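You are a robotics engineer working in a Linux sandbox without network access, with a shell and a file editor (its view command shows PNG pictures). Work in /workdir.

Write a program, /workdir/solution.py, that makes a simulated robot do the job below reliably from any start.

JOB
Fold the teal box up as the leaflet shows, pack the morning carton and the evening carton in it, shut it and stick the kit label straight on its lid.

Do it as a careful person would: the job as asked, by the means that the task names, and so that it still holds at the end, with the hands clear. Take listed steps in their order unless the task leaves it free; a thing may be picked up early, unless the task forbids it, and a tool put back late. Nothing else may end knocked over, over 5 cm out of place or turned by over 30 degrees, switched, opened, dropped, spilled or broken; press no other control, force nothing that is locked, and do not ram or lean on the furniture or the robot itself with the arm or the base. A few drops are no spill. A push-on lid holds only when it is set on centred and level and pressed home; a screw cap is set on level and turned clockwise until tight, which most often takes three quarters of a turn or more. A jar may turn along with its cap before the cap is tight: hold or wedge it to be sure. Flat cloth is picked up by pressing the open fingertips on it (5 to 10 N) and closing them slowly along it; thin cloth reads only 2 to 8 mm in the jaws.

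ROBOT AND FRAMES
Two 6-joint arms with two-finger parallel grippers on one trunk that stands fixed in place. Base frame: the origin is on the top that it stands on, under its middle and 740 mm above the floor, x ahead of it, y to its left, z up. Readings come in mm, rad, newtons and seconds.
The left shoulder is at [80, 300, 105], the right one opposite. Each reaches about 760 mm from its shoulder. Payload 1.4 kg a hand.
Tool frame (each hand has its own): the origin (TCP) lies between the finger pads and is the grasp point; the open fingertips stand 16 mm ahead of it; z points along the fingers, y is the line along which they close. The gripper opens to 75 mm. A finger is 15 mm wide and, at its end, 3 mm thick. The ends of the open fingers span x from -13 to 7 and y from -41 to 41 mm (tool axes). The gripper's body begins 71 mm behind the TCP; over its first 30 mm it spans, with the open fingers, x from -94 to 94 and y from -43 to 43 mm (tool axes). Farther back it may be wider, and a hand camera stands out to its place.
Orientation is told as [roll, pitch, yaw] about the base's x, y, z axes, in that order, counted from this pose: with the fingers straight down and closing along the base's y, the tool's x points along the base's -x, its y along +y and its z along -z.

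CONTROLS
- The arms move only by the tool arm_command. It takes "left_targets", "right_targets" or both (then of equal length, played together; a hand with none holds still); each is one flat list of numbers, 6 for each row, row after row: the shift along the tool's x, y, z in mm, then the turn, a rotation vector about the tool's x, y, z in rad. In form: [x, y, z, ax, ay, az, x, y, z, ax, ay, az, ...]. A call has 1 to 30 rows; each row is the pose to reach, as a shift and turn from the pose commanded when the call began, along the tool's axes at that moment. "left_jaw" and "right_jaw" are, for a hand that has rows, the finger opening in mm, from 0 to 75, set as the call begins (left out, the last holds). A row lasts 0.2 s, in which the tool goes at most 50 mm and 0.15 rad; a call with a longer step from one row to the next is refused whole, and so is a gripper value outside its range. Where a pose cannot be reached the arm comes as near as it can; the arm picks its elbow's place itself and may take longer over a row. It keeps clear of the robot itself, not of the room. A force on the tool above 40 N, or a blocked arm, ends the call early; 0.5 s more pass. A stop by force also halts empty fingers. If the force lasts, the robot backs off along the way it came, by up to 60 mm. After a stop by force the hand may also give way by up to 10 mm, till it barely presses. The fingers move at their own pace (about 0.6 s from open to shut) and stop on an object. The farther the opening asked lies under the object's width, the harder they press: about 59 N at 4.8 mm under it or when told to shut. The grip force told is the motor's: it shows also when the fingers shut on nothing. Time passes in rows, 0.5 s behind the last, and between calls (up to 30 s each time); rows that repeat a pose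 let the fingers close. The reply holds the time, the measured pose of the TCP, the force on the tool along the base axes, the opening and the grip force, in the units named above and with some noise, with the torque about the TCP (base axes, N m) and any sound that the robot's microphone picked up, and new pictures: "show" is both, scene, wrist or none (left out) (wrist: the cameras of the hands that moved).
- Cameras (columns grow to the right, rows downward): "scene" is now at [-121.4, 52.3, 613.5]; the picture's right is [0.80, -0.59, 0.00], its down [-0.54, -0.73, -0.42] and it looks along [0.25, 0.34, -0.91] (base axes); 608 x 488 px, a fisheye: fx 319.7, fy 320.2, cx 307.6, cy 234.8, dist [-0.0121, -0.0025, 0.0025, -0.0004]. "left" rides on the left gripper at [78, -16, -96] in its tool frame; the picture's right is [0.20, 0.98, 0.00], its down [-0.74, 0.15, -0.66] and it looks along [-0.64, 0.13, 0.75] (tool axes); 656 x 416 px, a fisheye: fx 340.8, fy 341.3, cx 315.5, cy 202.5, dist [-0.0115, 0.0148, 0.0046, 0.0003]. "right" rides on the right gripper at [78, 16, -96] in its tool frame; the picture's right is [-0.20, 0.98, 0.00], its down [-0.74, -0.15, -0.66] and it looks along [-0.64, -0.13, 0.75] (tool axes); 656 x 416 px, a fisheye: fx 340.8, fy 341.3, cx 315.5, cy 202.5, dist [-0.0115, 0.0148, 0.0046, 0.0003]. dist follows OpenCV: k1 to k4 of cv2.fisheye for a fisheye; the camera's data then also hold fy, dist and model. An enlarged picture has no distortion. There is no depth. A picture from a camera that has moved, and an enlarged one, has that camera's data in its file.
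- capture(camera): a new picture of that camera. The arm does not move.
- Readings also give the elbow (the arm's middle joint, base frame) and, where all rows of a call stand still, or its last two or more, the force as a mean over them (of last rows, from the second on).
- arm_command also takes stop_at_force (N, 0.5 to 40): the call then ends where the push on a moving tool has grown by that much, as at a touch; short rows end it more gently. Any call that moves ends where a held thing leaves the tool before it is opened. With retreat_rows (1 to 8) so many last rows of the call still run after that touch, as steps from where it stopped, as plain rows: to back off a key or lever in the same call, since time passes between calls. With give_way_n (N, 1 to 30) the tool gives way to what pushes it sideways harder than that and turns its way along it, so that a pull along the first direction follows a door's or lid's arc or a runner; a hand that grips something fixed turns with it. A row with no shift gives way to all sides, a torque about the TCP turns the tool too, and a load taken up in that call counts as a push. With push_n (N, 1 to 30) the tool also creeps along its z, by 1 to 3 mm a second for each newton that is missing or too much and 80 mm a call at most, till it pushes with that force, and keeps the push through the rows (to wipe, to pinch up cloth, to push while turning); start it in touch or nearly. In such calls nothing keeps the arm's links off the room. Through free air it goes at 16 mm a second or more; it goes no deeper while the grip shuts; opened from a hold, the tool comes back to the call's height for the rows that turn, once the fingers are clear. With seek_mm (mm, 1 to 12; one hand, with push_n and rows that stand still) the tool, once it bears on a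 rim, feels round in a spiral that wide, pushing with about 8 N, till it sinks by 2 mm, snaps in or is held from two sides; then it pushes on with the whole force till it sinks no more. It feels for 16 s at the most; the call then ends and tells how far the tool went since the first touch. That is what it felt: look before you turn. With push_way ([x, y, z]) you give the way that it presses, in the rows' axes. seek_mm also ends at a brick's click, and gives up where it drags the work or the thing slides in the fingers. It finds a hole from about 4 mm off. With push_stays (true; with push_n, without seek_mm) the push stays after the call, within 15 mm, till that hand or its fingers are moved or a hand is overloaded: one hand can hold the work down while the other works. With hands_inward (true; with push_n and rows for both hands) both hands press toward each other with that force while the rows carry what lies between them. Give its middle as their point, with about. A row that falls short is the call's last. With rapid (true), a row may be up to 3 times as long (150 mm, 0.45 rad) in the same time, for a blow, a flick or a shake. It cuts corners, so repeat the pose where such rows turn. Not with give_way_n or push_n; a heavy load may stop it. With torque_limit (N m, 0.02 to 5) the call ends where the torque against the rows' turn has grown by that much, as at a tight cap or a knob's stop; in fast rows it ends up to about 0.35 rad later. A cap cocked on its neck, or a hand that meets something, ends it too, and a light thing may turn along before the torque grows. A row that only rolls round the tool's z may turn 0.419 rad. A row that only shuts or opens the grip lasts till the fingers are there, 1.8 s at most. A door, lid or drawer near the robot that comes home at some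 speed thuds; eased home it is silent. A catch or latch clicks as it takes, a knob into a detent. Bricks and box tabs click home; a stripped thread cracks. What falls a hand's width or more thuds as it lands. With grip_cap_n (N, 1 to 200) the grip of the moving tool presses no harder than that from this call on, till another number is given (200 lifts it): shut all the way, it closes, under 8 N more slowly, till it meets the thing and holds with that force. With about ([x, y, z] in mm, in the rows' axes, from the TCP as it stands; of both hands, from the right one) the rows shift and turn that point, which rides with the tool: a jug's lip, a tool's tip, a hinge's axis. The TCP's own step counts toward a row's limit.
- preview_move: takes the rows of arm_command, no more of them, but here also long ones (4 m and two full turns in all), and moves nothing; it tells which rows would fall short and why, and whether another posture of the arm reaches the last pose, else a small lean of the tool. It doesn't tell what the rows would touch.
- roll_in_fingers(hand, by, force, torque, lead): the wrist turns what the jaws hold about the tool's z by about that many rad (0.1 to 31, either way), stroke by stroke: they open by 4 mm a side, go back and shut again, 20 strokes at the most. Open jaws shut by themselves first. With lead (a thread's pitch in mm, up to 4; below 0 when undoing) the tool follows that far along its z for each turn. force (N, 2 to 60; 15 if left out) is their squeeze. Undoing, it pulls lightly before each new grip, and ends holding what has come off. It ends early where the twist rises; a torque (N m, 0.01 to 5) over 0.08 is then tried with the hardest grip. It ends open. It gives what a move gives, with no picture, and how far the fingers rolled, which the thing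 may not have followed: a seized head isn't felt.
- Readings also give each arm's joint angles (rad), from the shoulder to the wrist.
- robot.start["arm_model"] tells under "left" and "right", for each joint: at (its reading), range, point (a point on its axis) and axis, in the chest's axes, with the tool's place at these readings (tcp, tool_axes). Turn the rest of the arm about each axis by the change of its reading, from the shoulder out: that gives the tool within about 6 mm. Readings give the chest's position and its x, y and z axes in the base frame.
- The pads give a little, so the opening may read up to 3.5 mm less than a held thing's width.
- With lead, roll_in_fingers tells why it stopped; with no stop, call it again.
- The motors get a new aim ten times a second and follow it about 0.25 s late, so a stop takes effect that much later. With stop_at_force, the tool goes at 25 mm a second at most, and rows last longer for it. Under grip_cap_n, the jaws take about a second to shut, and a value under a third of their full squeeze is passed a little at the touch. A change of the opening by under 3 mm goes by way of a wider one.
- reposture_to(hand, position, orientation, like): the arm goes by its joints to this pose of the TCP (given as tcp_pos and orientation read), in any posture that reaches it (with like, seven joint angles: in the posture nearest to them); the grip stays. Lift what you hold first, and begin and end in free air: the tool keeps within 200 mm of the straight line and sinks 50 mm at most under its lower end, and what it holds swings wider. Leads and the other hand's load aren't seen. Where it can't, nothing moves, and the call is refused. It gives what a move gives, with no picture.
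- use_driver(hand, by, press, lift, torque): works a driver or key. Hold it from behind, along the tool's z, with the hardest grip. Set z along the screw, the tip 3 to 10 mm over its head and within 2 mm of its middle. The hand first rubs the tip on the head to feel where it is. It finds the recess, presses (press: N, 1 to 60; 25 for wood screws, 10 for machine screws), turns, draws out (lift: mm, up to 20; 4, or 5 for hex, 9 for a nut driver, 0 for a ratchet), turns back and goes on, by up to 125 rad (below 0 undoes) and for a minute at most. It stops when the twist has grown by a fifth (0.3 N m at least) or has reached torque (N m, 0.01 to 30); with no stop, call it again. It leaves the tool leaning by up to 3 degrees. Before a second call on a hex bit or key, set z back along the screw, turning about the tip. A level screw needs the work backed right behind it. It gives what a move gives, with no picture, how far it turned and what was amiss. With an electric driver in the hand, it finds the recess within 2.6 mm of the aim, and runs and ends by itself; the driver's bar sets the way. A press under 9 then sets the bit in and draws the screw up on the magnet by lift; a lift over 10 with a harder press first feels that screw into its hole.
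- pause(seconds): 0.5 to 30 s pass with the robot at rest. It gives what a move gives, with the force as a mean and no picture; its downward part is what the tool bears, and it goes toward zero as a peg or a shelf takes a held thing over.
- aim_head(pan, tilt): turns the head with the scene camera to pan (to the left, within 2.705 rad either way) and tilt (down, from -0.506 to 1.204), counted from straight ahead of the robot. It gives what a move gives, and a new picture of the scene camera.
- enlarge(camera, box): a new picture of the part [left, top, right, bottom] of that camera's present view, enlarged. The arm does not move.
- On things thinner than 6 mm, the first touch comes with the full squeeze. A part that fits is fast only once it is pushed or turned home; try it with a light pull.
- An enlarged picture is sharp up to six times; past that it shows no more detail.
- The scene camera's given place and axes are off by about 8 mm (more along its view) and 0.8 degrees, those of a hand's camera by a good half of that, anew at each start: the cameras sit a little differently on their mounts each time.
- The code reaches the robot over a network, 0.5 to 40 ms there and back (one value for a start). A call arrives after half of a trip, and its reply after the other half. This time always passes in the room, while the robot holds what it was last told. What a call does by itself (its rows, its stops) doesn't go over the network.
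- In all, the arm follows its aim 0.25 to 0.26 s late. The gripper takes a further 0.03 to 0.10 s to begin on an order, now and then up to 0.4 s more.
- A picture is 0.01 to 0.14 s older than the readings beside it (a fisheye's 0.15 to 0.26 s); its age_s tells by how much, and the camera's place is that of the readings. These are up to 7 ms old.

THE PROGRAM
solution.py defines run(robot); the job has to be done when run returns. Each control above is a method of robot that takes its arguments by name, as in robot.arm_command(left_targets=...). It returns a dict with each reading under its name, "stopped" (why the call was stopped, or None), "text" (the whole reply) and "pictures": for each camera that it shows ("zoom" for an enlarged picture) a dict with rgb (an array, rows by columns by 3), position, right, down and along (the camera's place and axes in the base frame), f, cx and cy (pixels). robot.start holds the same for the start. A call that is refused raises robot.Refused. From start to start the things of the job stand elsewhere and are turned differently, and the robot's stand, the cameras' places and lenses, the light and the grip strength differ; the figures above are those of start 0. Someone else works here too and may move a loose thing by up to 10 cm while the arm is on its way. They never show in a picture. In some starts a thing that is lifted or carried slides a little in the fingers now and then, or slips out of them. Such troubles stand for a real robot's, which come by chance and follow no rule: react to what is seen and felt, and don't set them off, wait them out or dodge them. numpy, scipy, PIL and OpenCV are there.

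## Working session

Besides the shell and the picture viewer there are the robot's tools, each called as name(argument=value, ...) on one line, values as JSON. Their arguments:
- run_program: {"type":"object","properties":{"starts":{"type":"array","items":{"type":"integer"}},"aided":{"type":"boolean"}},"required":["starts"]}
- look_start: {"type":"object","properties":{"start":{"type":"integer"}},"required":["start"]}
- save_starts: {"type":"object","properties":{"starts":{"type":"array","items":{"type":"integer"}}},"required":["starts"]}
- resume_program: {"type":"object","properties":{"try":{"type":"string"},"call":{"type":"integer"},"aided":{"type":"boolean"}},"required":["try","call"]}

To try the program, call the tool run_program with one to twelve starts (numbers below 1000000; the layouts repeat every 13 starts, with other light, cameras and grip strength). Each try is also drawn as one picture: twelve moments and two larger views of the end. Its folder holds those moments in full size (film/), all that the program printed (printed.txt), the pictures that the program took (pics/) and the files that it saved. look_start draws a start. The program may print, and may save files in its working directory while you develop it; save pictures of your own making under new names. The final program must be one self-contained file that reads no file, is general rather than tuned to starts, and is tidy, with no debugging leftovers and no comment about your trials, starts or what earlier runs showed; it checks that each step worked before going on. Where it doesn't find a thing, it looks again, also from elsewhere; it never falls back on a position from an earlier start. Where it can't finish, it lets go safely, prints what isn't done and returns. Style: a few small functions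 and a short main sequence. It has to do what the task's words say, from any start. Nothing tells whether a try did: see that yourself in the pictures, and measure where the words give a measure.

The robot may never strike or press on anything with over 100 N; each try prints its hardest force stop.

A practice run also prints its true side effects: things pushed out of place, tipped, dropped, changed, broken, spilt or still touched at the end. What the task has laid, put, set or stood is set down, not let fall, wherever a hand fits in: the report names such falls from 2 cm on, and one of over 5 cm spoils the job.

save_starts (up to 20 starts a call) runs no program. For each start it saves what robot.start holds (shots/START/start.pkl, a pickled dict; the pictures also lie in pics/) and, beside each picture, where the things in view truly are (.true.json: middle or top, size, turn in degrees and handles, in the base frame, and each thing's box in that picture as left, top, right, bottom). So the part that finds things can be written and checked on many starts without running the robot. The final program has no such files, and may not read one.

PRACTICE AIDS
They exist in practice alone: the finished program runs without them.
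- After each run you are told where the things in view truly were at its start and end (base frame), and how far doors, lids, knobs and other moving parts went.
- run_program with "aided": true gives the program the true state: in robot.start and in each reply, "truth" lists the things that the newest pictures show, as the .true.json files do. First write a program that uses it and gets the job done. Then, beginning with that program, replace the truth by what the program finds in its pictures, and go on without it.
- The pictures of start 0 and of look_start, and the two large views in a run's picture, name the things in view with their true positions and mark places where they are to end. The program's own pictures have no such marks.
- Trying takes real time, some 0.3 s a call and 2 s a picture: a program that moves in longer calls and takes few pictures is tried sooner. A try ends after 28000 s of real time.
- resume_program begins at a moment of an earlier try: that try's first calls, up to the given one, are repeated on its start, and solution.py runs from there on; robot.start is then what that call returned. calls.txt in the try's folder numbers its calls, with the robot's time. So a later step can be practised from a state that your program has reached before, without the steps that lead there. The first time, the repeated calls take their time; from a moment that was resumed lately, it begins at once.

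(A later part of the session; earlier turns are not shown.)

```bash
cd /workdir/dev; cat rig.py; cat plan.py
```

```text
from cal import *
import re  # top
from scipy.sparse.csgraph import dijkstra  # top

# ---- Moving the arms ----

OPEN = 75.0
PARKED = np.array([-0.3, -0.3, 1.75, 1.1, 1.57, 0.0])
UPRIGHT = aim([0, 0, 0], -Z, -Y)
# Upright cylinders round the things, in their own frames: x, y and radius. The label stands for its feeder.
BULKS = {"label": [(0, -10, 42)] + [(x, y, 42) for x in (-28, 28) for y in (12, 68)],
         **dict.fromkeys(("morning", "evening"), [(-23, 0, 30), (23, 0, 30)])}


class Trouble(Exception):
    pass


def cheapest_way(postures, lack):
    """The best way from the first posture to the second by way of others, and the room that it lacks at its worst."""
    costs, lacks = length((postures[:, None] - postures) * [1, 1, 1, 0.6, 0.5, 0.4]) + 0.1, {}
    while True:
        way, onward = [0], dijkstra(costs, indices=1, return_predecessors=True)[1]
        while way[-1] != 1:
            way.append(onward[way[-1]])
        legs = list(zip(way, way[1:]))
        if all(leg in lacks for leg in legs):
            return postures[way], max(lacks[leg] for leg in legs)
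        a, b = min((leg for leg in legs if leg not in lacks), key=min)
        passed = np.linspace(postures[a], postures[b], 4 + int(14 * costs[a, b]))
        lacks[a, b] = lacks[b, a] = lack(passed[1:-1]).max()
        costs[a, b] = costs[b, a] = costs[a, b] + (lacks[a, b] / 6) ** 2


class Arm:
    """One arm, led through stations: true poses, each with the force that the fingertips are to exert there."""

    def __init__(self, rig, hand):
        self.rig, self.hand, self.errors = rig, hand, ERROR_MEAN
        self.side, self.mirror = -SIDE[hand], np.array([-SIDE[hand], 1, 1])
        self.jaw, self.grip, self.load, self.trail, self.springs, self.clicked, self.bias = OPEN, None, [], [], None, False, 0
        self.hear(rig.state)
        self.restart(self.read, lost=1)

    def restart(self, sent, lost):
        self.sent, self.wanted, self.drag, self.lost = sent, joints(self.hand, sent), np.zeros(6), lost
        self.goal, self.push = true_pose(self.hand, self.errors, self.wanted), np.zeros(3)

    def hear(self, state):
        self.read = rpy_pose(state[self.hand + "_tcp_pos"], state[self.hand + "_orientation"])
        self.q = joints(self.hand, self.read)
        self.width, self.squeeze = state[self.hand + "_gripper_width"], state[self.hand + "_gripper_force"]
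        self.clicked |= "heard: click" in state.get("text", "")

    @property
    def other(self):
        return self.rig.arms["left" if self.hand == "right" else "right"]

    @property
    def strain(self):
        return joints(self.hand, self.sent) - FRICTION * self.drag - self.q

    @property
    def pose(self):
        return true_pose(self.hand, self.errors, self.q, STIFFNESS * self.strain)

    @property
    def felt(self):
        """The force that the fingertips exert, told by how far the soft joints give way."""
        return np.linalg.lstsq(levers(self.hand, self.q) / (STIFFNESS * FRICTION)[:, None], self.strain / FRICTION, rcond=None)[0]

    def at(self, where, stance, point=TIP, push=(0, 0, 0), box=None):
        """A station for a point of the hand, in the box's frame, mirrored so that x points to this hand's own side.

        The stance gives in degrees the hand's lean outward, its lean to the front and its spin from the front outward.
        """
        (out, front, spin), box = np.radians(stance), self.rig.box if box is None else box
        T = shift(*self.mirror * where) @ turn("y", self.side * out) @ turn("x", front) @ turn("z", self.side * spin)
        return box @ T @ UPRIGHT @ shift(*-self.mirror[[1, 0, 2]] * point), box[:3, :3] @ (self.mirror * push)

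    def where(self, point=TIP, pose=None):
        T = inverse(self.rig.box) @ (self.pose if pose is None else pose)
        return self.mirror * carry(T, self.mirror[[1, 0, 2]] * point)

    def lag(self, station):
        """How far the fingers have given way sideways from a station, in the axes that stations are given in."""
        behind = (inverse(self.pose) @ station[0])[:2, 3]
        return self.mirror * (self.rig.box[:3, :3].T @ self.pose[:3, :2] @ behind)

    def joints(self, T):
        return true_joints(self.hand, self.errors, T)

    def balls(self, q):
        """The balls that cover this arm with its fingertips and its load."""
        tips = [(4, -3, s * max(self.jaw, self.width) / 2, 3, 14) for s in (1, -1)]
        return balls(self.hand, q, tips + self.load)

    def room(self, T, jaw=0):
        """Millimetres by which poses keep clear of the joints' limits, the robot itself, the table and the things about."""
        q, own = self.joints(T), balls(self.hand, joints(self.hand, T))[HAND_BALLS]
        height, parked = (own[..., 1:, 2] - own[..., 1:, 3]).min(-1), gap(own, balls(self.other.hand, PARKED)[UPPER_BALLS])
        own = np.concatenate([own, as_balls(carry(T[..., None, :, :], [(0, s * jaw / 2, 16) for s in (1, -1)]))], -2)
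        return np.min([leeway(q), body_gap(balls(self.hand, q)), parked, post_gap(own, self.rig.obstacles()), height + 8], 0)

    def commands(self, path):
        """Joint commands that lead by as much as the joints' friction and the force will hold the arm back."""
        poses, pushes = (np.array(column) for column in zip(*path))
        wanted = within_ranges(self.hand, self.joints(poses))
        led = wanted + give(self.hand, wanted, pushes)
        for i, q in enumerate(wanted):
            self.drag, self.wanted = np.clip(self.drag + 3 * (q - self.wanted) / FRICTION, -1, 1), q
            led[i] += FRICTION * self.drag
        self.goal, self.push = path[-1]
        return np.vstack([joints(self.hand, self.sent), np.clip(led, LOW + 0.015, HIGH - 0.015)])

    def strides(self, way):
        """The steps between joint angles, each as a share of the longest that a row may be."""
        poses = forward(self.hand, way)
        return (length(to_row(inverse(poses[:-1]) @ poses[1:]).reshape(-1, 2, 3)) / [48, 0.143]).max(1)

    def way(self, stations, step=25.0):
        path = [(self.goal, self.push)]
        for station in stations:
            (T, push), (last, pushed) = station if isinstance(station, tuple) else (station, np.zeros(3)), path[-1]
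            poses = between(last, T, step, least=length(push - pushed) / 2.5)
            path += [(P, pushed + (push - pushed) * (i + 1) / len(poses)) for i, P in enumerate(poses)]
        return path[1:]

    def move(self, *stations, jaw=None, cap=200, step=25.0, rest=0):
        path = self.way(stations, step)
        if self.springs is None:
            self.trail += [(inverse(self.rig.box) @ T, self.jaw) for T, _ in [(self.goal, 0)] + path[1:-1:2]]
        self.rig.play({self: path + path[-1:] * rest}, jaw, cap)
        astray = length(carry(self.pose, TIP) - carry(self.goal, TIP)) > 9
        self.rig.check(length(self.felt) < length(self.push) + (11 if astray else 24), f"the {self.hand} hand is blocked")

    def pinch(self, cap, thinnest, thickest):
        self.move(self.goal, jaw=0, cap=cap, rest=6)
        self.rig.check(thinnest <= self.width <= thickest, f"the {self.hand} hand's grasp missed")

    def land(self, *stations):
        """Comes down on something with a light push, and makes sure that it is there."""
        self.move(*stations, step=5, rest=1)
        self.rig.check(self.pose[2, 3] > self.goal[2, 3] - 7, f"the {self.hand} hand finds nothing to bear on")

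    def leave(self, *stations, **options):
        """Moves on to a place in free air, from which there is no need to go back."""
        self.move(*stations, **options)
        self.trail, self.springs = [], None

    def rise(self, height, **options):
        self.leave(self.goal, shift(z=height) @ self.goal, **options)

    def will_leave(self, *steps, springs=()):
        """Lays down the stations and jaw openings by which the hand is to let go, and how folds will then spring back."""
        self.trail, self.springs = [(inverse(self.rig.box) @ station[0], jaw) for station, jaw in steps[::-1]], springs

    def release(self):
        """Gets clear of the box by the way that was laid down, or else by the way that the hand came."""
        if self.grip and self.push.any():
            self.move(self.goal)
        self.rig.folds.update(self.springs or {})
        self.grip, self.springs = None, None
        for jaw, steps in itertools.groupby(self.trail[::-1], key=lambda step: step[1]):
            poses = [self.rig.box @ T for T, _ in steps]
            self.rig.play({self: self.way([self.goal] * (1 if jaw == self.jaw else 4) + poses, 18)}, None if jaw == self.jaw else jaw)
            del self.trail[-len(poses):]

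    def cut_trail(self):
        """Forgets the part of the way back that lies beyond where the hand has stopped."""
        offs = [length(to_row(inverse(self.goal) @ self.rig.box @ T) * np.repeat([1, 60], 3)) for T, _ in self.trail]
        if self.springs is None and min(offs, default=99) < 35:
            del self.trail[max(np.argmin(offs), 1):]

    def clearance(self, q, about):
        """Millimetres by which postures keep clear of some balls, the things about, the table and the robot itself."""
        own, posts = self.balls(q), np.vstack([self.rig.obstacles(), (0, 0, 2000, 0, 0)])
        reach = carry(turn("z", SIDE[self.hand] * q[:, 0]), own[:, 1, :3] - [60, 300 * SIDE[self.hand], 0])[:, 0]
        return np.min([gap(own, about), post_gap(own, posts), body_gap(own) + 8, reach - 25], 0)

    def stopovers(self, ends):
        """Postures drawn back from both ends of a way, and more at random about it and toward the parked one."""
        T, draw = forward(self.hand, ends), self.rig.chance.uniform
        drawn = [joints(self.hand, shift(z=up) @ T @ shift(z=-back)) for up, back in ((50, 0), (0, 50), (50, 50), (0, 110))]
        along = ends[0] + draw(-0.3, 1.3, (300, 1)).clip(0, 1) * (ends[1] - ends[0])
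        along[:, 1:] += draw(-1, 1, (300, 1)).clip(0) * (PARKED - along)[:, 1:]
        spare = np.array([0.1, 0.1, 0.1, 0.08, 0.45, 0.1])
        return np.vstack([*drawn, along + draw(0.1, 1, (300, 1)) * draw(-0.8, 0.8, (300, 6))]).clip(LOW + spare, HIGH - spare)

    def route(self, end):
        """The postures by which the arm gets to the end on a short way with room to spare."""
        about = np.vstack([self.other.balls(self.other.q), as_balls(self.rig.card())])
        ends = np.array([self.wanted, end])
        least = self.clearance(ends, about) - 3

        def lack(q):
            needed = np.minimum((np.abs(q[:, None] - ends).max(2) * 40 + least).min(1), 25)
            return np.maximum(needed - self.clearance(q, about), 0)

        others = self.stopovers(ends)
        stops, short = cheapest_way(np.vstack([ends, others[lack(others) < 1][:70]]), lack)
        if short > 8: self.rig.note(f"tight route {short:.0f} {least}", self)  # dev
        self.rig.check(short < 22, f"the {self.hand} arm finds no free way")
        return stops

    def regain(self):
        """After a stop it is unsure what the arm was last told. A short move settles that; if it is refused, the next is longer."""
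        q = joints(self.hand, shift(12 * (self.lost - 1), 0, 5 * self.lost) @ self.read)
        T, self.lost = forward(self.hand, np.clip(q, LOW + 0.04, HIGH - 0.04)), min(self.lost + 1, 5)
        self.rig.call("reposture_to", hand=self.hand, position=T[:3, 3].tolist(), orientation=pose_rpy(T).tolist())
        self.restart(T, lost=0)

    def travel(self, station, jaw=None):
        """Lets go of the box and goes through free air to a station, joint by joint."""
        self.release()
        if self.lost:
            self.regain()
        self.jaw, end = self.jaw if jaw is None else jaw, self.joints(station[0] if isinstance(station, tuple) else station)
        self.rig.check(leeway(end) > -60, f"the {self.hand} hand cannot reach there")
        stops = self.route(within_ranges(self.hand, end))
        way = [np.linspace(a, b, int(15 * self.strides(np.linspace(a, b, 13)).max()) + 2)[1:] for a, b in zip(stops, stops[1:])]
        self.rig.play({self: [(T, np.zeros(3)) for T in true_pose(self.hand, self.errors, np.vstack(way))]}, jaw)

    def park(self, posture=PARKED):
        if np.abs(self.wanted - posture).max() > 0.15:
            self.travel(forward(self.hand, posture))

    def look(self):
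        self.rig.call("pause", seconds=0.5)
        view = View(self.rig.robot.capture(camera=self.hand)["pictures"][self.hand])
        view.pose = self.pose @ mount(self.hand) @ from_row(self.errors[16:])
        return view


class Rig:
    """The robot, and what is known of the box and of the things about it."""

    def __init__(self, robot):
        self.robot, self.state, self.chance = robot, robot.start, np.random.default_rng(0)
        self.arms = {hand: Arm(self, hand) for hand in SIDE}
        self.box, self.folds, self.things, self.mishaps, self.mover = SAME, {}, {}, [], None
        self.scene, self.scene_error, self.borders, self.walls = None, SAME, None, []

    def note(self, *args, **kwargs): pass  # dev

    def check(self, good, complaint):
        if not good:
            raise Trouble(complaint)

    def will_sweep(self, **folds):
        """Tells a rehearsal of angles that panels are about to pass."""

    def call(self, control, **arguments):
        try:
            self.state = getattr(self.robot, control)(**arguments)
        except self.robot.Refused as refusal:
            raise Trouble(str(refusal)) from refusal
        for arm in self.arms.values():
            arm.hear(self.state)
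        return self.state

    def obstacles(self):
        things = [(*carry(T, (x, y, 0))[:2], radius, T[2, 3], 0) for name, T in self.things.items() for x, y, radius in BULKS[name]]
        return np.array(things + self.walls, float).reshape(-1, 5)

    def card(self):
        return carry(self.box, folded(self.folds, *list_spots()))

    def in_turn(self):
        """The arms in the order in which they let go: one that holds the box after one that works on it."""
        return sorted(self.arms.values(), key=lambda arm: (arm.grip is not None, arm.hand != self.mover))

    def park(self):
        for arm in self.in_turn():
            arm.park()

    def play(self, paths, jaw=None, cap=200):
        """Plays the arms' paths together; the jaw and the cap on its force are those of the first arm."""
        n, first = max(len(path) for path in paths.values()), next(iter(paths))
        ways = {arm: arm.commands((path + path[-1:] * n)[:n]) for arm, path in paths.items()}
        parts = np.floor(np.max([arm.strides(way) for arm, way in ways.items()], 0)).astype(int) + 1
        marks = np.cumsum(np.repeat(1 / parts, parts))
        order = {} if jaw is None else {first.hand + "_jaw": float(jaw), "grip_cap_n": cap}
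        first.jaw, self.mover = first.jaw if jaw is None else jaw, first.hand
        for chunk in np.split(marks, range(30, len(marks), 30)):
            for arm, way in ways.items():
                poses = forward(arm.hand, np.transpose([np.interp(chunk, range(n + 1), column) for column in way.T]))
                order[arm.hand + "_targets"], arm.sent = to_row(inverse(arm.sent) @ poses).ravel().tolist(), poses[-1]
            reply, order = self.call("arm_command", **order), {}
            if reply["stopped"] or re.search(rf"would meet|out of reach.*: row (\d+, )*{len(chunk)} \(", reply["text"]):
                return self.take_up(paths, chunk, reply["stopped"] or "a pose was out of reach")

    def take_up(self, paths, chunk, why):
        """A stop resets both arms' commands. They go on if all it means is that card has left fingers that carry nothing."""
        before = {arm: (arm.goal, arm.push) for arm in self.arms.values()}
        for arm in before:
            arm.restart(arm.read, lost=1)
        stop = re.search(r"row (\d+) \((\w+) hand\).*left the tool", why)
        if not stop or self.arms[stop[2]].load or self.arms[stop[2]].grip:
            for arm in paths:
                arm.cut_trail()
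            raise Trouble(why)
        done = int(chunk[min(int(stop[1]), len(chunk)) - 1])
        self.play({arm: arm.way(paths.get(arm, [])[done:] or [station]) for arm, station in before.items()})
from find import *

# ---- Choosing the box's place by rehearsing a step ----

# The mast and the arms' feet as posts; flat card slides under them.
FEET = np.array([(18, 0, 26, 400, 0.25), *((76, s * y, 26, 150, 0) for s in (1, -1) for y in range(220, 381, 32))])


class StandIn(Arm):
    """An arm that only notes the stations that it is sent to."""

    pose = property(lambda self: self.goal)
    felt = property(lambda self: self.push)

    def travel(self, station, jaw=None):
        self.release()
        self.rig.play({self: self.way([station], 999)[-1:]}, jaw)

    def park(self):
        self.release()
        self.rig.busy.pop(self.hand, None)


class Rehearsal(Rig):
    """Goes through a step without the robot, to tell how much room the arms would have with the box at other places."""

    def __init__(self, rig, hand, step):
        super().__init__(rig.robot)
        self.real, self.folds, self.borders, self.walls = rig, dict(rig.folds), 0 * LANES, rig.walls
        self.arms, self.busy, self.moments = {hand: StandIn(self, hand) for hand in SIDE}, {}, []
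        self.shapes = {tuple(self.folds.items())}
        self.swept = {}
        step(self.arms[hand])
        for arm in self.in_turn():
            arm.park()

    def check(self, good, complaint):
        pass

    def call(self, control, **arguments):
        pass

    def will_sweep(self, **folds):
        self.swept = folds

    def play(self, paths, jaw=None, cap=200):
        self.shapes.add(tuple(self.folds.items()))
        rim = np.vstack([folded({**self.folds, **folds})[::6] for folds in [{}] + [self.swept] * bool(self.swept)])
        tall = rim[rim[:, 2] > 100]
        for arm, path in paths.items():
            arm.jaw = arm.jaw if jaw is None else jaw
            for arm.goal, arm.push in path[::-5][::-1]:
                self.busy[arm.hand] = arm.goal, arm.push, arm.jaw
                self.moments.append((dict(self.busy), tall))

    def room(self, places):
        rooms, known = [], {}
        for moment, tall in self.moments:
            for hand, (T, push, jaw) in moment.items():
                if id(T) not in known:
                    arm = self.real.arms[hand]
                    q = arm.joints(places @ T)
                    # The robot keeps clear of itself by the poses that it is told, which lead by what the joints give.
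                    led = q + give(hand, q, places[..., :3, :3] @ push)
                    known[id(T)] = own = balls(hand, np.stack([joints(hand, places @ T), led]))
                    rooms += [arm.room(places @ T, jaw), leeway(led) + 12, body_gap(own).min(0) - 5]
                if len(tall) and (id(T), len(tall)) not in known:
                    known[id(T), len(tall)] = card = as_balls(carry(places[..., None, :, :], tall))
                    rooms.append(gap(known[id(T)][0][FOREARM_BALLS], card) + 5)
            if len(moment) == 2:
                rooms.append(gap(*(known[id(T)][..., :13, :] for T, *_ in moment.values())).min(0))
        self.rooms = rooms  # dev
        return np.min(rooms, 0)


def crowding(places, points, posts, low=22):
    """How badly points of the box would be in the way of posts at each of the places; low posts matter less."""
    spots = as_balls(carry(places[..., None, :, :], points))
    return np.max([((25 - post_gap(spots, post[None])) / 10) ** 3 * min(post[3] / low, 1) for post in posts], 0, initial=0)


def overhang(rig, places, points):
    """How far points of the box lie beyond the free table."""
    spots = carry(places[..., None, :, :], np.array(points, float))
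    return (spots[..., 0] - np.interp(spots[..., 1], LANES, rig.borders)).max(-1)


def ill_luck(rig, attempt, places):
    """How often an attempt has gone wrong with the box at about each of the places."""
    return sum(np.exp(-length(place_of(inverse(B) @ places) / [30, 30, 0.2]) ** 2) for failed, B in rig.mishaps if failed == attempt)


def judge(rig, hand, step, spare=8):
    """A function that tells how good places of the box are for a step: by the room, up to 15, less what speaks against them."""
    rehearsal = Rehearsal(rig, hand, step)
    rims = np.array([folded(dict(folds))[::5] for folds in rehearsal.shapes])
    passed, raised = (np.unique(np.vstack(points), axis=0) for points in (rims, rims[:, rims[..., 2].max(0) > 15]))

    def merit(places):
        over = overhang(rig, places, [(-70, 51.5, 0), (70, 51.5, 0)]) + spare - 13 * (rig.folds.get("back", 0) > 60)
        against = crowding(places, passed, rig.obstacles()) + crowding(places, raised, FEET) + 2 * np.maximum(over, 0)
        remote = np.maximum(np.abs(places[..., :2, 3]) - [335, 190], 0).sum(-1) / 14
        return np.minimum(rehearsal.room(places), 15) - against - remote - 6 * ill_luck(rig, (step, hand), places)

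    return merit


def all_of(*merits):
    return lambda places: np.min([merit(places) for merit in merits], 0)


def any_of(*merits):
    return lambda places: np.max([merit(places) for merit in merits], 0)


def best_place(rig, merit, start):
    """The best merit that a random search finds not needlessly far from a start, and its place."""
    draw, fittest = rig.chance.uniform, start[None]
    others = np.vstack([place_of(start) + draw(-1, 1, (200, 3)) * [70, 150, 0.6], draw([160, -280, -2.4], [340, 280, -0.75], (300, 3))])
    for spread in (0.6, 0.3, 0.12, 0):
        places = np.concatenate([fittest, place(*others.T)])
        scores = merit(places) - length(place_of(inverse(start) @ places) * [0.02, 0.02, 3])
        fittest = places[np.argsort(-scores)[:5]]
        others = place_of(fittest).repeat(50, 0) + spread * draw(-1, 1, (250, 3)) * [70, 150, 0.6]
    return scores.max(), fittest[0]
```

```bash
cd /workdir/dev; cat pack.py label.py fake.py why.py box.py
```

```text
from side import *

# ---- The cartons ----


def approach(rig, name, plan):
    """Brings a hand before a thing as planned, and follows the thing until the hand's camera finds it where it should be."""
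    for _ in range(5):
        thing = rig.things.pop(name) if name in rig.things else search(rig, [name])[name]
        arm, jaw, before, *details = plan(thing)
        rig.things[name] = thing
        arm.other.park()
        arm.travel(thing @ before, jaw=jaw)
        seen = recognise(view := arm.look(), name, rig.things.pop(name), 130)
        rig.note(f"hand sees {name} {view.score:.2f} {None if seen is None else place_of(inverse(thing) @ seen) * [1, 1, 57.3]}")  # dev
        if seen is not None:
            rig.things[name] = seen
            if length(place_of(inverse(thing) @ seen) * [1, 1, 60]) < 14:
                return arm, *details
    raise Trouble(f"the hand's camera does not find the {name}")


def carton_room(arm, poses, places):
    """The room of an open hand at poses and on its way down to them, with the open box at the places."""
    rooms = []
    for T in (poses, shift(z=90 - poses[..., 2, 3]) @ poses):
        own = seen_from(places, balls(arm.hand, joints(arm.hand, T))[..., [1, 2, 3, 4, 10, 11, 12], :])
        lid = seen_from(panel_frames(arm.rig.folds)["lid"], own)
        gaps = block_gap(own, (0, 0, 30), (88, 53, 30)), block_gap(lid, (0, 158, 0), (128, 52, 3)), block_gap(lid, (0, 236, 0), (74, 27, 3))
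        rooms.append(np.minimum(arm.room(T, OPEN), np.min(gaps, 0) + 14))
    return np.min(rooms, 0).clip(max=25)


def list_grasps(arm, carton, height):
    """An arm's ways to take a carton: merit, drawback, the pose in the carton's frame and two in the box's frame to put it in."""
    flip, skew, tilt = grid((0, np.pi), (-0.25, 0, 0.25), (-0.12, 0, 0.12))
    for lean, along in itertools.product(np.arange(-0.3, 0.65, 0.15), (-15, 0, 15)):
        grasp = shift(along) @ turn("y", lean) @ aim([0, 0, 16], -Z, X)
        takes = shift(z=-12) @ turn("z", flip + skew) @ turn("x", tilt) @ grasp
        # The closing fingers set a carton straight that they meet a little askew.
        merit, take = best(zip(carton_room(arm, carton @ takes, arm.rig.box) - 25 * (abs(skew) + abs(tilt)), takes))
        yield merit, 5 * abs(lean - 0.2) + 0.2 * abs(along), take, shift(0, 5, height + 5) @ turn("z", np.array([0, np.pi])) @ grasp


def suits_carton(arm, carton, height):
    """A function that tells how good places of the box are for packing a carton."""
    grasps = sorted(list_grasps(arm, carton, height), key=lambda grasp: grasp[1] - grasp[0])[:7]
    return lambda places: np.max([np.minimum(carton_room(arm, carton @ take, places), carton_room(arm, places @ put, places)).clip(max=merit) - drawback
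                                  for merit, drawback, take, puts in grasps for put in puts], 0)


def carton_grasp(rig, carton, height):
    merit, arm, take, put = best((min(merit, carton_room(arm, rig.box @ put, rig.box)) - drawback, arm, take, put) for arm in rig.arms.values()
                                 for merit, drawback, take, puts in list_grasps(arm, carton, height) for put in puts)
    rig.note(f"grasp {merit:.0f} {arm.hand}")  # dev
    rig.check(merit > -40, "the carton lies out of reach")
    return arm, OPEN, shift(z=50) @ take, take, put


def bring_to_box(arm, station):
    """Brings a hand to a station in the box's frame, and follows the box if it is then found elsewhere."""
    for _ in range(3):
        arm.travel(arm.rig.box @ station)
        locate(arm.rig, least=0.4)
        if length(place_of(inverse(arm.rig.box) @ arm.goal @ inverse(station))) < 12:
            return
    raise Trouble("the box does not stay in its place")


def set_down(arm, T):
    arm.move(shift(z=10) @ T, T, (T, -2 * Z), step=10)
    arm.rig.note("put", arm)  # dev
    arm.load = []
    arm.move(arm.goal, jaw=54, rest=3)


def pack(rig, name, height):
    """Takes a carton and puts it in the box, or back where it lay if something gets in the way."""
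    arm, take, put = approach(rig, name, lambda carton: carton_grasp(rig, carton, height))
    take, above = rig.things.pop(name) @ take, shift(z=100 - put[2, 3]) @ put
    before = shift(y=-45) @ above
    arm.move(shift(z=45) @ take, shift(z=15) @ take, take, step=10)
    arm.pinch(40, 39, 49)
    arm.load = [(4, x, 0, 8, 30) for x in (-25, 25)]
    try:
        arm.rise(55)
        bring_to_box(arm, before)
        rig.check(39 < arm.width < 49, f"the {name} carton has slipped out")
        arm.move(rig.box @ above, step=10)
        set_down(arm, rig.box @ put)
    except Trouble:
        if arm.load and 39 < arm.width < 49:
            arm.travel(shift(z=55) @ take)
            set_down(arm, take)
            arm.rise(55)
        raise
    arm.leave(*rig.box @ [above, before])


def is_packed(rig, name, height):
    seen = recognise(look_at(rig, rig.card()), name, rig.box @ shift(0, 5, height + TOPS[name]), 45)
    return seen is not None and (np.abs(carry(inverse(rig.box) @ seen, outline(name))[:, :2]) < [82, 55]).all()
from lid import *

# ---- The label ----

FINGER_EDGE = np.array([(6, 2, 16), (-5, 2, 16), (-17, 4, 3), (-30, 7, -11), (-50, 15, -32), (6, 7, -11), (6, 15, -32)])
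LABEL_PLACE = shift(20, 0, LID_TOP)
# The ways to lay the label: its turn on the lid and the hand's tilt.
FLIPS, TILTS = grid((0, np.pi), np.radians((35, 43, 51, 60)))


def label_spot(azimuth):
    """Where the fingertips pinch the label, with y along the fingers."""
    return shift(np.clip(20 * azimuth, -15, 15), -28 - 5 * abs(np.sin(azimuth))) @ turn("z", azimuth)


def pinching(tilt, camera, jaw=0):
    """The hand's pose about its lower fingertip, with its camera to the right (1) or to the left (-1)."""
    return turn("x", tilt) @ aim([0, 0, 16], -Z, camera * X) @ shift(y=-camera * jaw / 2)


def scoop(azimuth, tilt, camera):
    """Poses by which the lower finger gets under the label's overhang and lifts it, and the pose that pinches it."""
    low = -2 - 15 / np.tan(tilt)
    return np.array([label_spot(azimuth) @ shift(0, y, z) @ pinching(tilt, camera, jaw)
                     for y, z, jaw in ((-28, 30, 50), (-28, low, 50), (0, low, 50), (0, 1, 50), (0, 1, 14), (0, 1, 0))])


def laying(target, spot, tilt, camera, share=0):
    """The hand's pose with the label's far edge at its place; at share 1 the label is straight, at 0 it lies flat."""
    reach, slope = carry(inverse(spot), outline("label"))[:, 1].max(), share * (np.pi / 2 - tilt)
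    return target @ spot @ shift(0, reach * (1 - np.cos(slope)), reach * np.sin(slope) + 3.5) @ pinching(tilt, camera)


def label_presser(arm):
    """A function that gives stations on the label, with the hand turned so that it has most room beside the other one."""
    def at(stance, x, y, above=0, force=0):
        return on_lid(arm, x + arm.side * LABEL_PLACE[0, 3], y, above + 2, force, stance)

    def room(stance):
        poses = np.array([at(stance, *where)[0] for where in ((12, 0), (12, 0, 30), (24, 37), (24, -37))])
        return min(*arm.room(poses), *hands_gap(arm, poses[:2], arm.other.goal), 18) - abs(stance[0] - 30) / 10 - abs(stance[2]) / 50

    stance = max(itertools.product((15, 30, 45), (-12, 12), (-45, 0, 45, 90, 135)), key=room)
    arm.rig.note(f"presser {room(stance):.0f} {stance}")  # dev
    return partial(at, stance)


def feeder_gap(spheres):
    return block_gap(spheres, (0, 38, -50), (60, 61, 50))


def hands_gap(arm, own, other):
    return gap(*(balls(hand, joints(hand, T))[..., 1:13, :] for hand, T in ((arm.hand, own), (arm.other.hand, other))))


def laying_merits(arm, spot, camera, places):
    """How good each way to lay the label is, with the box at each of the places."""
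    targets = places[..., None, :, :] @ LABEL_PLACE @ turn("z", FLIPS)
    low, high = laying(targets, spot, TILTS, camera), shift(z=25) @ laying(targets, spot, TILTS, camera, 1)
    presser = places[..., None, :, :] @ inverse(arm.rig.box) @ on_lid(arm.other, 12 - arm.side * LABEL_PLACE[0, 3], 0)[0]
    room = np.min([arm.room(low), arm.room(high), np.minimum(hands_gap(arm, low, presser), arm.other.room(presser)) + 10], 0)
    return np.minimum(room, 15) + 20 * (TILTS - 1)


def list_scoops(rig, label):
    """The ways to take the label from its feeder, the best first: merit, poses, arm, spot and the camera's side."""
    options, tilts = [], np.radians(np.arange(30, 76, 5))
    for arm, azimuth, camera in itertools.product(rig.arms.values(), np.radians(np.arange(-90, 91, 10)), (1, -1)):
        poses = scoop(azimuth, tilts, camera)
        own = balls(arm.hand, joints(arm.hand, label @ poses))[..., 1:, :]
        room = np.minimum(arm.room(label @ poses), feeder_gap(seen_from(label, own))).min(0)
        finger = as_balls(carry(poses[2][:, None], (FINGER_EDGE + 25 * Y) * [1, camera, 1]))
        merits = 2 * np.minimum(room, 6) + 4 * np.minimum(feeder_gap(finger), 2) + 20 * tilts
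        options.append((*best(zip(merits, poses.swapaxes(0, 1))), arm, label_spot(azimuth), camera))
    return sorted(options, key=lambda option: -option[0])


def suits_label(rig):
    """A function that tells how good places of the box are for sticking the label on."""
    scoops = list_scoops(rig, rig.things["label"])[:6]
    return lambda places: np.max([merit - scoops[0][0] + laying_merits(*held, places).max(-1) for merit, _, *held in scoops], 0)


def label_grasp(rig, label):
    merit, poses, arm, *held = best((merit + laying_merits(*held, rig.box).max(), poses, *held) for merit, poses, *held in list_scoops(rig, label))
    rig.note(f"grasp {merit:.0f} {laying_merits(arm, *held, rig.box).max():.0f} {arm.hand} {place_of(held[0]) * [1, 1, 57.3]} {np.degrees(np.arccos(-poses[0, 2, 2])):.0f}")  # dev
    return arm, 50, shift(0, 25 * abs(held[0][0, 1]), 12) @ poses[0] @ shift(z=-25), poses, *held


def take_label(rig):
    arm, poses, spot, camera = approach(rig, "label", lambda label: label_grasp(rig, label))
    label = rig.things["label"]
    arm.move(*label @ poses[:4], step=6)
    rig.note("scooped", arm)  # dev
    arm.move(label @ poses[4], jaw=14, step=7, rest=1)
    arm.move(label @ poses[5], jaw=0, rest=3)
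    arm.leave(label @ shift(0, 22, 65) @ poses[5], step=4)
    arm.load = [(4, x, 0, 50, 35) for x in (-20, 20)]
    return arm, spot, camera


def find_label(rig, guess):
    seen = recognise(view := look_at(rig, carry(guess, outline("label")), 25), "label", guess, 25, range(-40, 41, 8))
    rig.note(f"label {view.score:.2f} {None if seen is None else place_of(inverse(guess) @ seen) * [1, 1, 57.3]}")  # dev
    rig.check(seen is not None, "the label is lost")
    return seen


def lay_label(arm, spot, camera):
    """Lays the label down from its far edge on; the other hand pins it while the fingers draw out."""
    rig, presser = arm.rig, arm.other
    _, target, tilt = best(zip(laying_merits(arm, spot, camera, rig.box), LABEL_PLACE @ turn("z", FLIPS), TILTS))
    bring_to_box(arm, shift(z=25) @ laying(target, spot, tilt, camera, 1))
    target = rig.box @ target
    fingers = arm.pose @ inverse(pinching(np.pi / 2, camera))
    spot = inverse(find_label(rig, fingers @ inverse(spot))) @ fingers
    arm.move(*[shift(z=z) @ laying(target, spot, tilt, camera, 1) for z in (20, 8)], step=6)
    arm.move(*[laying(target, spot, tilt, camera, share) for share in np.linspace(1, 0, 9)], step=4)
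    on_label = label_presser(presser)
    presser.travel(on_label(12, 0, 30), jaw=1)
    presser.move(on_label(12, 0, 6), on_label(12, 0), on_label(12, 0, 0, 7), step=6)
    rig.note("pinned", arm, presser)  # dev
    out = [target @ spot @ shift(0, y, z) @ pinching(tilt, camera, 12) for y, z in ((0, 4.5), (-35, 5.5), (-45, 32))]
    arm.load = []
    arm.move(out[0], jaw=12, rest=2)
    arm.leave(*out[1:], step=3)
    return target


def smooth_label(arm):
    on_label = label_presser(arm)
    arm.travel(on_label(14, 0, 30), jaw=1)
    for x in (12, 24):
        arm.leave(on_label(x, 0, 5), *[on_label(x, y, 0, 4) for y in (0, 37, -37)], on_label(x, -37, 5), step=10)
    arm.rise(30)
"""kinematic stand-in for the robot: python3 fake.py MOD STARTS [FROM] ; reports limits, steps and near misses per note()"""
import sys,os,pickle,importlib,numpy as np
from geo import *
import whole,lab
os.environ['FAKE']='1'
FIX=[('table',np.eye(4),blk((-300,900),(-900,900),(-50,0))),('pole',np.eye(4),cyl((10,0,30),(-160,0,600),22)),('polefoot',np.eye(4),cyl((0,0,0),(0,0,40),50))]+[(n,shift(60,y),cyl((0,0,0),(0,0,100),42)) for n,y in (('footL',300),('footR',-300))]
SHAPE={'label':blk((-60,60),(-19,99),(-75,0)),'morning':blk((-46,46),(-22,22),(-17,0)),'evening':blk((-46,46),(-22,22),(-17,0))}
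D=Dist(FIX+[(n,np.eye(4),v) for n,v in SHAPE.items()])
BOX=int(os.environ.get('BOX',0));DRAW=os.environ.get('DRAW','').split(',');IMS=[]
class Refused(Exception): pass
class Fake:
    Refused=Refused
    def __init__(s,no):
        s.start=pickle.load(open(f'/workdir/shots/{no%13}/start.pkl','rb'));s.st=dict(s.start);s.T={h:rpy_pose(s.st[h+'_tcp_pos'],s.st[h+'_orientation']) for h in SIDE};s.n=0;s.t=0;s.bad={};s.no=no
    def flag(s,k,v): s.bad[k]=min(v,s.bad.get(k,99))
    def pieces(s): return [arm_pieces(h,joints(h,s.T[h]),s.st[h+'_gripper_width']) for h in SIDE]
    def report(s,tag):
        if s.bad: print(f'{s.no} [{s.n}] {tag}:',', '.join(f'{k} {v:.2g}' for k,v in sorted(s.bad.items(),key=lambda x:x[1])[:7]))
        s.bad={}
        if any(d and tag.startswith(d) for d in DRAW):
            B=s.rig.box;ps=s.true()[0]+s.true()[1]+box_pieces(B,s.rig.folds)+s.things()+FIX[1:]
            for e in ((60,-330,420),(0,420,330)):
                im=draw(ps,eye(carry(B,e),carry(B,[0,0,60])),f=520)[0];cv2.putText(im,tag,(4,14),0,.5,(200,0,0));IMS.append(im)
    def things(s): return [(n,T,SHAPE[n]) for n,T in s.rig.things.items() if n in SHAPE]
    def true(s,Q=None): return [arm_pieces(h,joints(h,(Q or {}).get(h,a.goal)),s.st[h+'_gripper_width']) for h,a in s.rig.arms.items()]
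    def set(s,h,T):
        s.T[h]=T;s.st=dict(s.st);T=forward(h,s.rig.arms[h].wanted);s.st[h+'_tcp_pos']=T[:3,3];s.st[h+'_orientation']=pose_rpy(T)
    def reposture_to(s,hand,position,orientation):
        s.n+=1;s.t+=1.3;s.set(hand,rpy_pose(position,orientation));return s.st
    def watch(s,paths):
        for i in range(0,max(map(len,paths.values())),1+FAST):
            Q={a.hand:p[min(i,len(p)-1)][0] for a,p in paths.items()};P=s.true(Q)
            for d,a,b in D.near(*P,5)[:1]: s.flag('ARMS '+a[:3]+'/'+b[:3],d)
            for h,p in zip(SIDE,P):
                if h not in Q: continue
                q=s.rig.arms[h].joints(Q[h]);m=np.minimum(q-LOW,HIGH-q)
                if m.min()<.02: s.flag(f"LIMIT {h} J{1+m.argmin()}",m.min())
                for d,a,b in D.near(p[3:],FIX+s.things()+p[:1],4):
                    if not (b=='table' and a[1]=='f' and a[3] in '01'): s.flag(a[:4]+'/'+b,d)
                if BOX:
                    for d,a,b in D.near(p[3:],box_pieces(s.rig.box,s.rig.folds),2):
                        if not (a[1]=='f' and a[3]=='0' and BOX==1): s.flag(a[:3]+'/'+b,d)
    def arm_command(s,**k):
        s.n+=1;n=max(len(k.get(h+'_targets',[])) for h in SIDE)//6
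        for h in SIDE:
            if h+'_jaw' in k: s.st[h+'_gripper_width']=k[h+'_jaw']
            if h+'_targets' in k:
                P=[s.T[h]@from_row(r) for r in np.reshape(k[h+'_targets'],(-1,6))]
                for a,b in zip([s.T[h]]+P,P):
                    r=to_row(inverse(a)@b)
                    if np.linalg.norm(r[:3])>50 or np.linalg.norm(r[3:])>.15: s.flag('STEP '+h,-np.linalg.norm(r[3:]))
                s.set(h,P[-1])
        s.t+=.2*n+.5;return s.st
    def pause(s,seconds): s.n+=1;s.t+=seconds;return s.st
    def aim_head(s,**k): s.n+=1;return s.st
    def capture(s,**k): s.n+=1;return s.st
    def enlarge(s,**k): s.n+=1;return dict(s.st,pictures={'zoom':s.start['pictures']['scene']})
FAST=1
EDGE=[350,305,320,320,405,315,405,300,315,322,367,405,320]
def setup(rig,no):
    rig.box,rig.things=lab.truths(no);rig.borders=0*whole.LANES+EDGE[no]
    if no in (4,6,11):
        L=whole.LANES;c,x,k={4:(-7,406,-.05),6:(-100,410,-.035),11:(-292,360,.23)}[no];rig.borders=np.where(abs(L-c)>208,616,x+k*(L-c));rig.walls=[(x+135,y,140,265,.45) for x,y in zip(rig.borders[::4],L[::4]) if x<480]
if __name__=='__main__':
    W=whole;lab.Lab.fake=True;play=W.Rig.play;check=W.Rig.check
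    def played(r,paths,*a,**k): play(r,paths,*a,**k);r.robot.watch(paths)
    lab.Lab.play=played;lab.Lab.check=lambda r,g,c:check(r,g or any(w in c for w in('grasp missed','click','slipped','blocked','between the')),c)
    V=type('V',(),{'score':1});W.get_bearings.__code__=(lambda rig:survey(rig)).__code__
    W.survey=lambda rig:(setup(rig,rig.robot.no),rig.park());W.locate=lambda r,p=(),**k:r.folds.update(lid=80) if list(p)==["lid","tuck"] else None;W.Arm.look=lambda a:V;W.look_at=lambda *a:V;W.recognise=lambda v,n,g,*a:g
    if not os.environ.get('LAY'):
        def lay(rig,steps): merit=W.all_of(*(W.any_of(*(W.judge(rig,h,st,35) for h in SIDE)) for st in steps));s,rig.box=W.best_place(rig,lambda P:merit(P)-30*(1-P[...,0,1]),rig.box if rig.box[0,1]>.6 else place(np.median(rig.borders)-110,rig.box[1,3]/2,-np.pi/2));rig.note(f'goal {s:.0f} {place_of(rig.box)*[1,1,57.3]}')
        W.lay_out=lay
    for no in (range(13) if sys.argv[1]=='all' else map(int,sys.argv[1].split(','))):
        os.makedirs(f'/tmp/fake_start{no}',exist_ok=True);os.chdir(f'/tmp/fake_start{no}')
        f=Fake(no);lab.run(f,*sys.argv[2:3],most=0)
        f.report('end');print(no,'calls',f.n,'time',round(f.t),'box',place_of(f.rig.box))
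    if IMS:
        from mont import mont;mont(IMS,4,400)
"""why.py LAYOUT steps [x,y,yaw ...]: what limits the steps at these places, or at their best places"""
import sys,inspect
from lab import *
import fake
class R: start=pickle.load(open('/workdir/shots/10/start.pkl','rb'))
EARS={f'{s} {w} ear':88 for s in SIDE for w in ('front','back')}
def sh(h): return {f'{h} {p}':90 for p in ('outer','top','inner')}
def STEPS(h):
    o='left' if h=='right' else 'right';T={'front':85,'back':85,**EARS,**sh(h),**sh(o)};W={**T,'left wing':88,'right wing':88};E={'back':67,'front':64,**EARS};S={'back':85,'front':85,**EARS,**sh(o)}
    return {'lift':(lift_lid,{}),'back':(bend_back,{}),'front':(bend_front,{'back':47}),'grip':(grip_front,{'back':42,'front':50}),'back2':(raise_back,{'back':42,'front':54}),
    'fear':(fold_front_ear,{'back':75,'front':64}),'bear':(fold_back_ear,{'back':70,'front':64}),'raise':(raise_side,E),'side1':(close_first_side,{**E,h+' outer':48}),
    'raise2':(raise_side,S),'side2':(close_second_side,{**S,h+' outer':48}),'wing':(fold_wing,T),'tuck':(fold_tuck,W),'shut':(shut_lid,{**W,'tuck':57})}
_play=Rehearsal.play
def play(self,paths,jaw=None,cap=200):
    n=len(self.moments);_play(self,paths,jaw,cap)
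    fr=[f for f in inspect.stack(0) if f.function not in ('play','move','travel','leave','rise','release','park','pinch','follow')][0]
    src=open(fr.filename).read().split('\n');d=max(i for i in range(fr.lineno) if src[i].startswith('def '))
    self.__dict__.setdefault('tags',[]).extend([f'{fr.function}+{fr.lineno-d-1}']*(len(self.moments)-n))
Rehearsal.play=play
def why(rig,r,B,k=3):
    bad={}
    for (m,tall),tag in zip(r.moments,r.tags):
        bs=[]
        for h,(T,push,jaw) in m.items():
            q=joints(h,B@T);qq=rig.arms[h].joints(B@T);led=qq+give(h,qq,B[:3,:3]@push);j=np.minimum(qq-LOW,HIGH-qq).argmin();b=balls(h,q)
            tips=np.vstack([b[:10],as_balls(carry(B@T,[(0,s*jaw/2,16) for s in (1,-1)]))]);O=rig.obstacles();g=[post_gap(tips,o[None]) for o in O]
            for key,v in [(f'J{j+1}{"-+"[int(qq[j]>(LOW+HIGH)[j]/2)]}',leeway(qq)),('led',leeway(led)+12),('pole' if gap(b[:10],BODY[4:])==body_gap(b) else 'body',min(body_gap(balls(h,qq)),body_gap(balls(h,led)))),('table',(b[1:10,2]-b[1:10,3]).min()+8),(f'thing{O[np.argmin(g),3]:.0f}',min(g)),('card',gap(b[FOREARM_BALLS],as_balls(carry(B,tall)))+5 if len(tall) else 99),('parked',gap(b[:10],balls(rig.arms[h].other.hand,PARKED)[14:]))]:
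                if v<bad.get(h[0]+key,(999,))[0]: bad[h[0]+key]=v,tag
            bs.append(balls(h,np.stack([q,led]))[:,:13])
        if len(bs)==2 and (v:=gap(*bs).min())<bad.get('arms',(999,))[0]: bad['arms']=v,tag
    rims=np.array([folded(dict(f))[::5] for f in r.shapes]);c=crowding(B,np.vstack(rims),rig.obstacles())+1000*round(float(crowding(B,np.vstack(rims[:,rims[...,2].max(0)>15]),FEET)))
    return (f'c{c:.0f} ' if c else '')+'; '.join(f'{n} {v:.0f} {t}' for n,(v,t) in sorted(bad.items(),key=lambda x:x[1])[:k] if v<10)
if __name__=='__main__':
  for no in map(int,sys.argv[1].split(',')):
    rig=Rig(R);fake.setup(rig,no)
    for n in STEPS('left') if sys.argv[2]=='all' else sys.argv[2].split(','):
        for h in SIDE:
            f,rig.folds=STEPS(h)[n];r=Rehearsal(rig,h,f)
            for p in sys.argv[3:]:
                x,y,a=eval(p);print(no,n,h[0],p,why(rig,r,place(x,y,np.radians(a))))
            if not sys.argv[3:]:
                s,B=best_place(rig,judge(rig,h,f),place(220,rig.box[1,3]/2,-1.57))
                if s<7: print(no,n,h[0],f'{s:.0f}',np.round(place_of(B)*[1,1,57.3]).astype(int),why(rig,r,B),flush=True)
from kin import *

# ---- The box: its x points to its right side, its y to the lid; folds are angles in degrees ----

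CARD, LID_TOP = 3.0, 60.0
# Panels of the flat blank: parent, direction from the crease, distance of the crease, corners counter-clockwise.
# The middle panels give their right half alone. The base's angle is the whole box's tilt about its back edge.
MIDDLE_PANELS = {
    "base": (None, (0, 1), 51.5, [(88.2, -51.5), (88.2, 51.5)]),
    "front": ("base", (0, -1), 51.5, [(85, -110.3), (85, -51.5)]),
    "back": ("base", (0, 1), 51.5, [(85, 51.5), (85, 110.5)]),
    "lid": ("back", (0, 1), 110.5, [(76.6, 110.5), (76.6, 210)]),
    "tuck": ("lid", (0, 1), 210, [(72.8, 210), (72.8, 242.5), (71.2, 250), (66.8, 256.4), (60.4, 260.7), (52.8, 262.3)]),
}
SIDE_PANELS = {
    "outer": ("base", 88.2, [(88.2, -53), (147.3, -53), (147.3, 53), (88.2, 53)]),
    "top": ("outer", 147.3, [(147.3, -49), (154.1, -48.6), (154.1, 48.6), (147.3, 49)]),
    "inner": ("top", 154.1, [(154.1, -48.6), (210.5, -45.7), (210.5, 45.7), (154.1, 48.6)]),
    "front ear": ("front", 85, [(85, -108), (107, -106.7), (131.1, -92.5), (131.1, -58.5), (127.5, -54.8), (85, -54.8)]),
    "back ear": ("back", 85, [(85, 54.8), (127.5, 54.8), (131.1, 58.5), (131.1, 92.5), (107, 106.7), (85, 108)]),
    "wing": ("lid", 76.6, [(76.6, 112.5), (84, 113.3), (92, 117), (102, 124), (111, 133), (120, 144), (127, 155.3),
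                           (127, 186), (76.6, 203.5)]),
}


def list_panels():
    panels = {name: (parent, way, at, half + [(-x, y) for x, y in half[::-1]])
              for name, (parent, way, at, half) in MIDDLE_PANELS.items()}
    for side, s in (("right", 1), ("left", -1)):
        for name, (parent, at, corners) in SIDE_PANELS.items():
            parent = f"{side} {parent}" if parent in SIDE_PANELS else parent
            panels[f"{side} {name}"] = (parent, (s, 0), at, [(s * x, y) for x, y in corners[::s]])
    return panels


def list_rims(step=5.0):
    """Points along all panels' edges: the panel's number, the point and the edge's direction, which corners lack."""
    rims = []
    for number, (*_, corners) in enumerate(PANELS.values()):
        ring = np.c_[corners, np.zeros(len(corners))]
        for a, b in zip(ring, np.roll(ring, -1, 0)):
            n = max(1, int(length(b - a) / step))
            rims += [(number, a + t * (b - a), unit(b - a) * (t > 0)) for t in np.r_[0, (np.arange(n) + 0.5) / n]]
    return [np.array(column) for column in zip(*rims)]


def draw_blank():
    numbers = np.full((600, 600), 255, np.uint8)
    for number, (*_, corners) in enumerate(PANELS.values()):
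        cv2.fillConvexPoly(numbers, np.round(corners).astype(np.int32) + 300, number)
    return numbers


PANELS = list_panels()
BLANK = draw_blank()
RIM_PANEL, RIM_POINT, RIM_WAY = list_rims()
RIM_CORNER = ~RIM_WAY.any(1)
CREASES = np.array([shift(dx * at, dy * at, CARD / 2) @ turn("z", np.arctan2(-dx, dy)) for _, (dx, dy), at, _ in PANELS.values()])


def panel_at(points):
    x, y, _ = np.moveaxis(np.clip(np.round(points) + 300, 0, 599).astype(int), -1, 0)
    return BLANK[y, x]


def list_spots(step=22):
    """Points all over the blank and along its edges, with their panels' numbers."""
    points = np.transpose(grid(range(-220, 221, step), range(-121, 270, step), [0]))
    points = points[panel_at(points) < 255]
    return np.r_[panel_at(points), RIM_PANEL[::4]], np.r_[points, RIM_POINT[::4]]


def panel_frames(folds):
    """Where each panel's flat coordinates have gone."""
    frames, bends = {}, CREASES @ turn("x", np.radians([folds.get(name, 0) for name in PANELS])) @ inverse(CREASES)
    for name, bend in zip(PANELS, bends):
        frames[name] = frames.get(PANELS[name][0], SAME) @ bend
    return frames


def folded(folds, panels=RIM_PANEL, points=RIM_POINT):
    return carry(np.array(list(panel_frames(folds).values()))[panels], points)
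```

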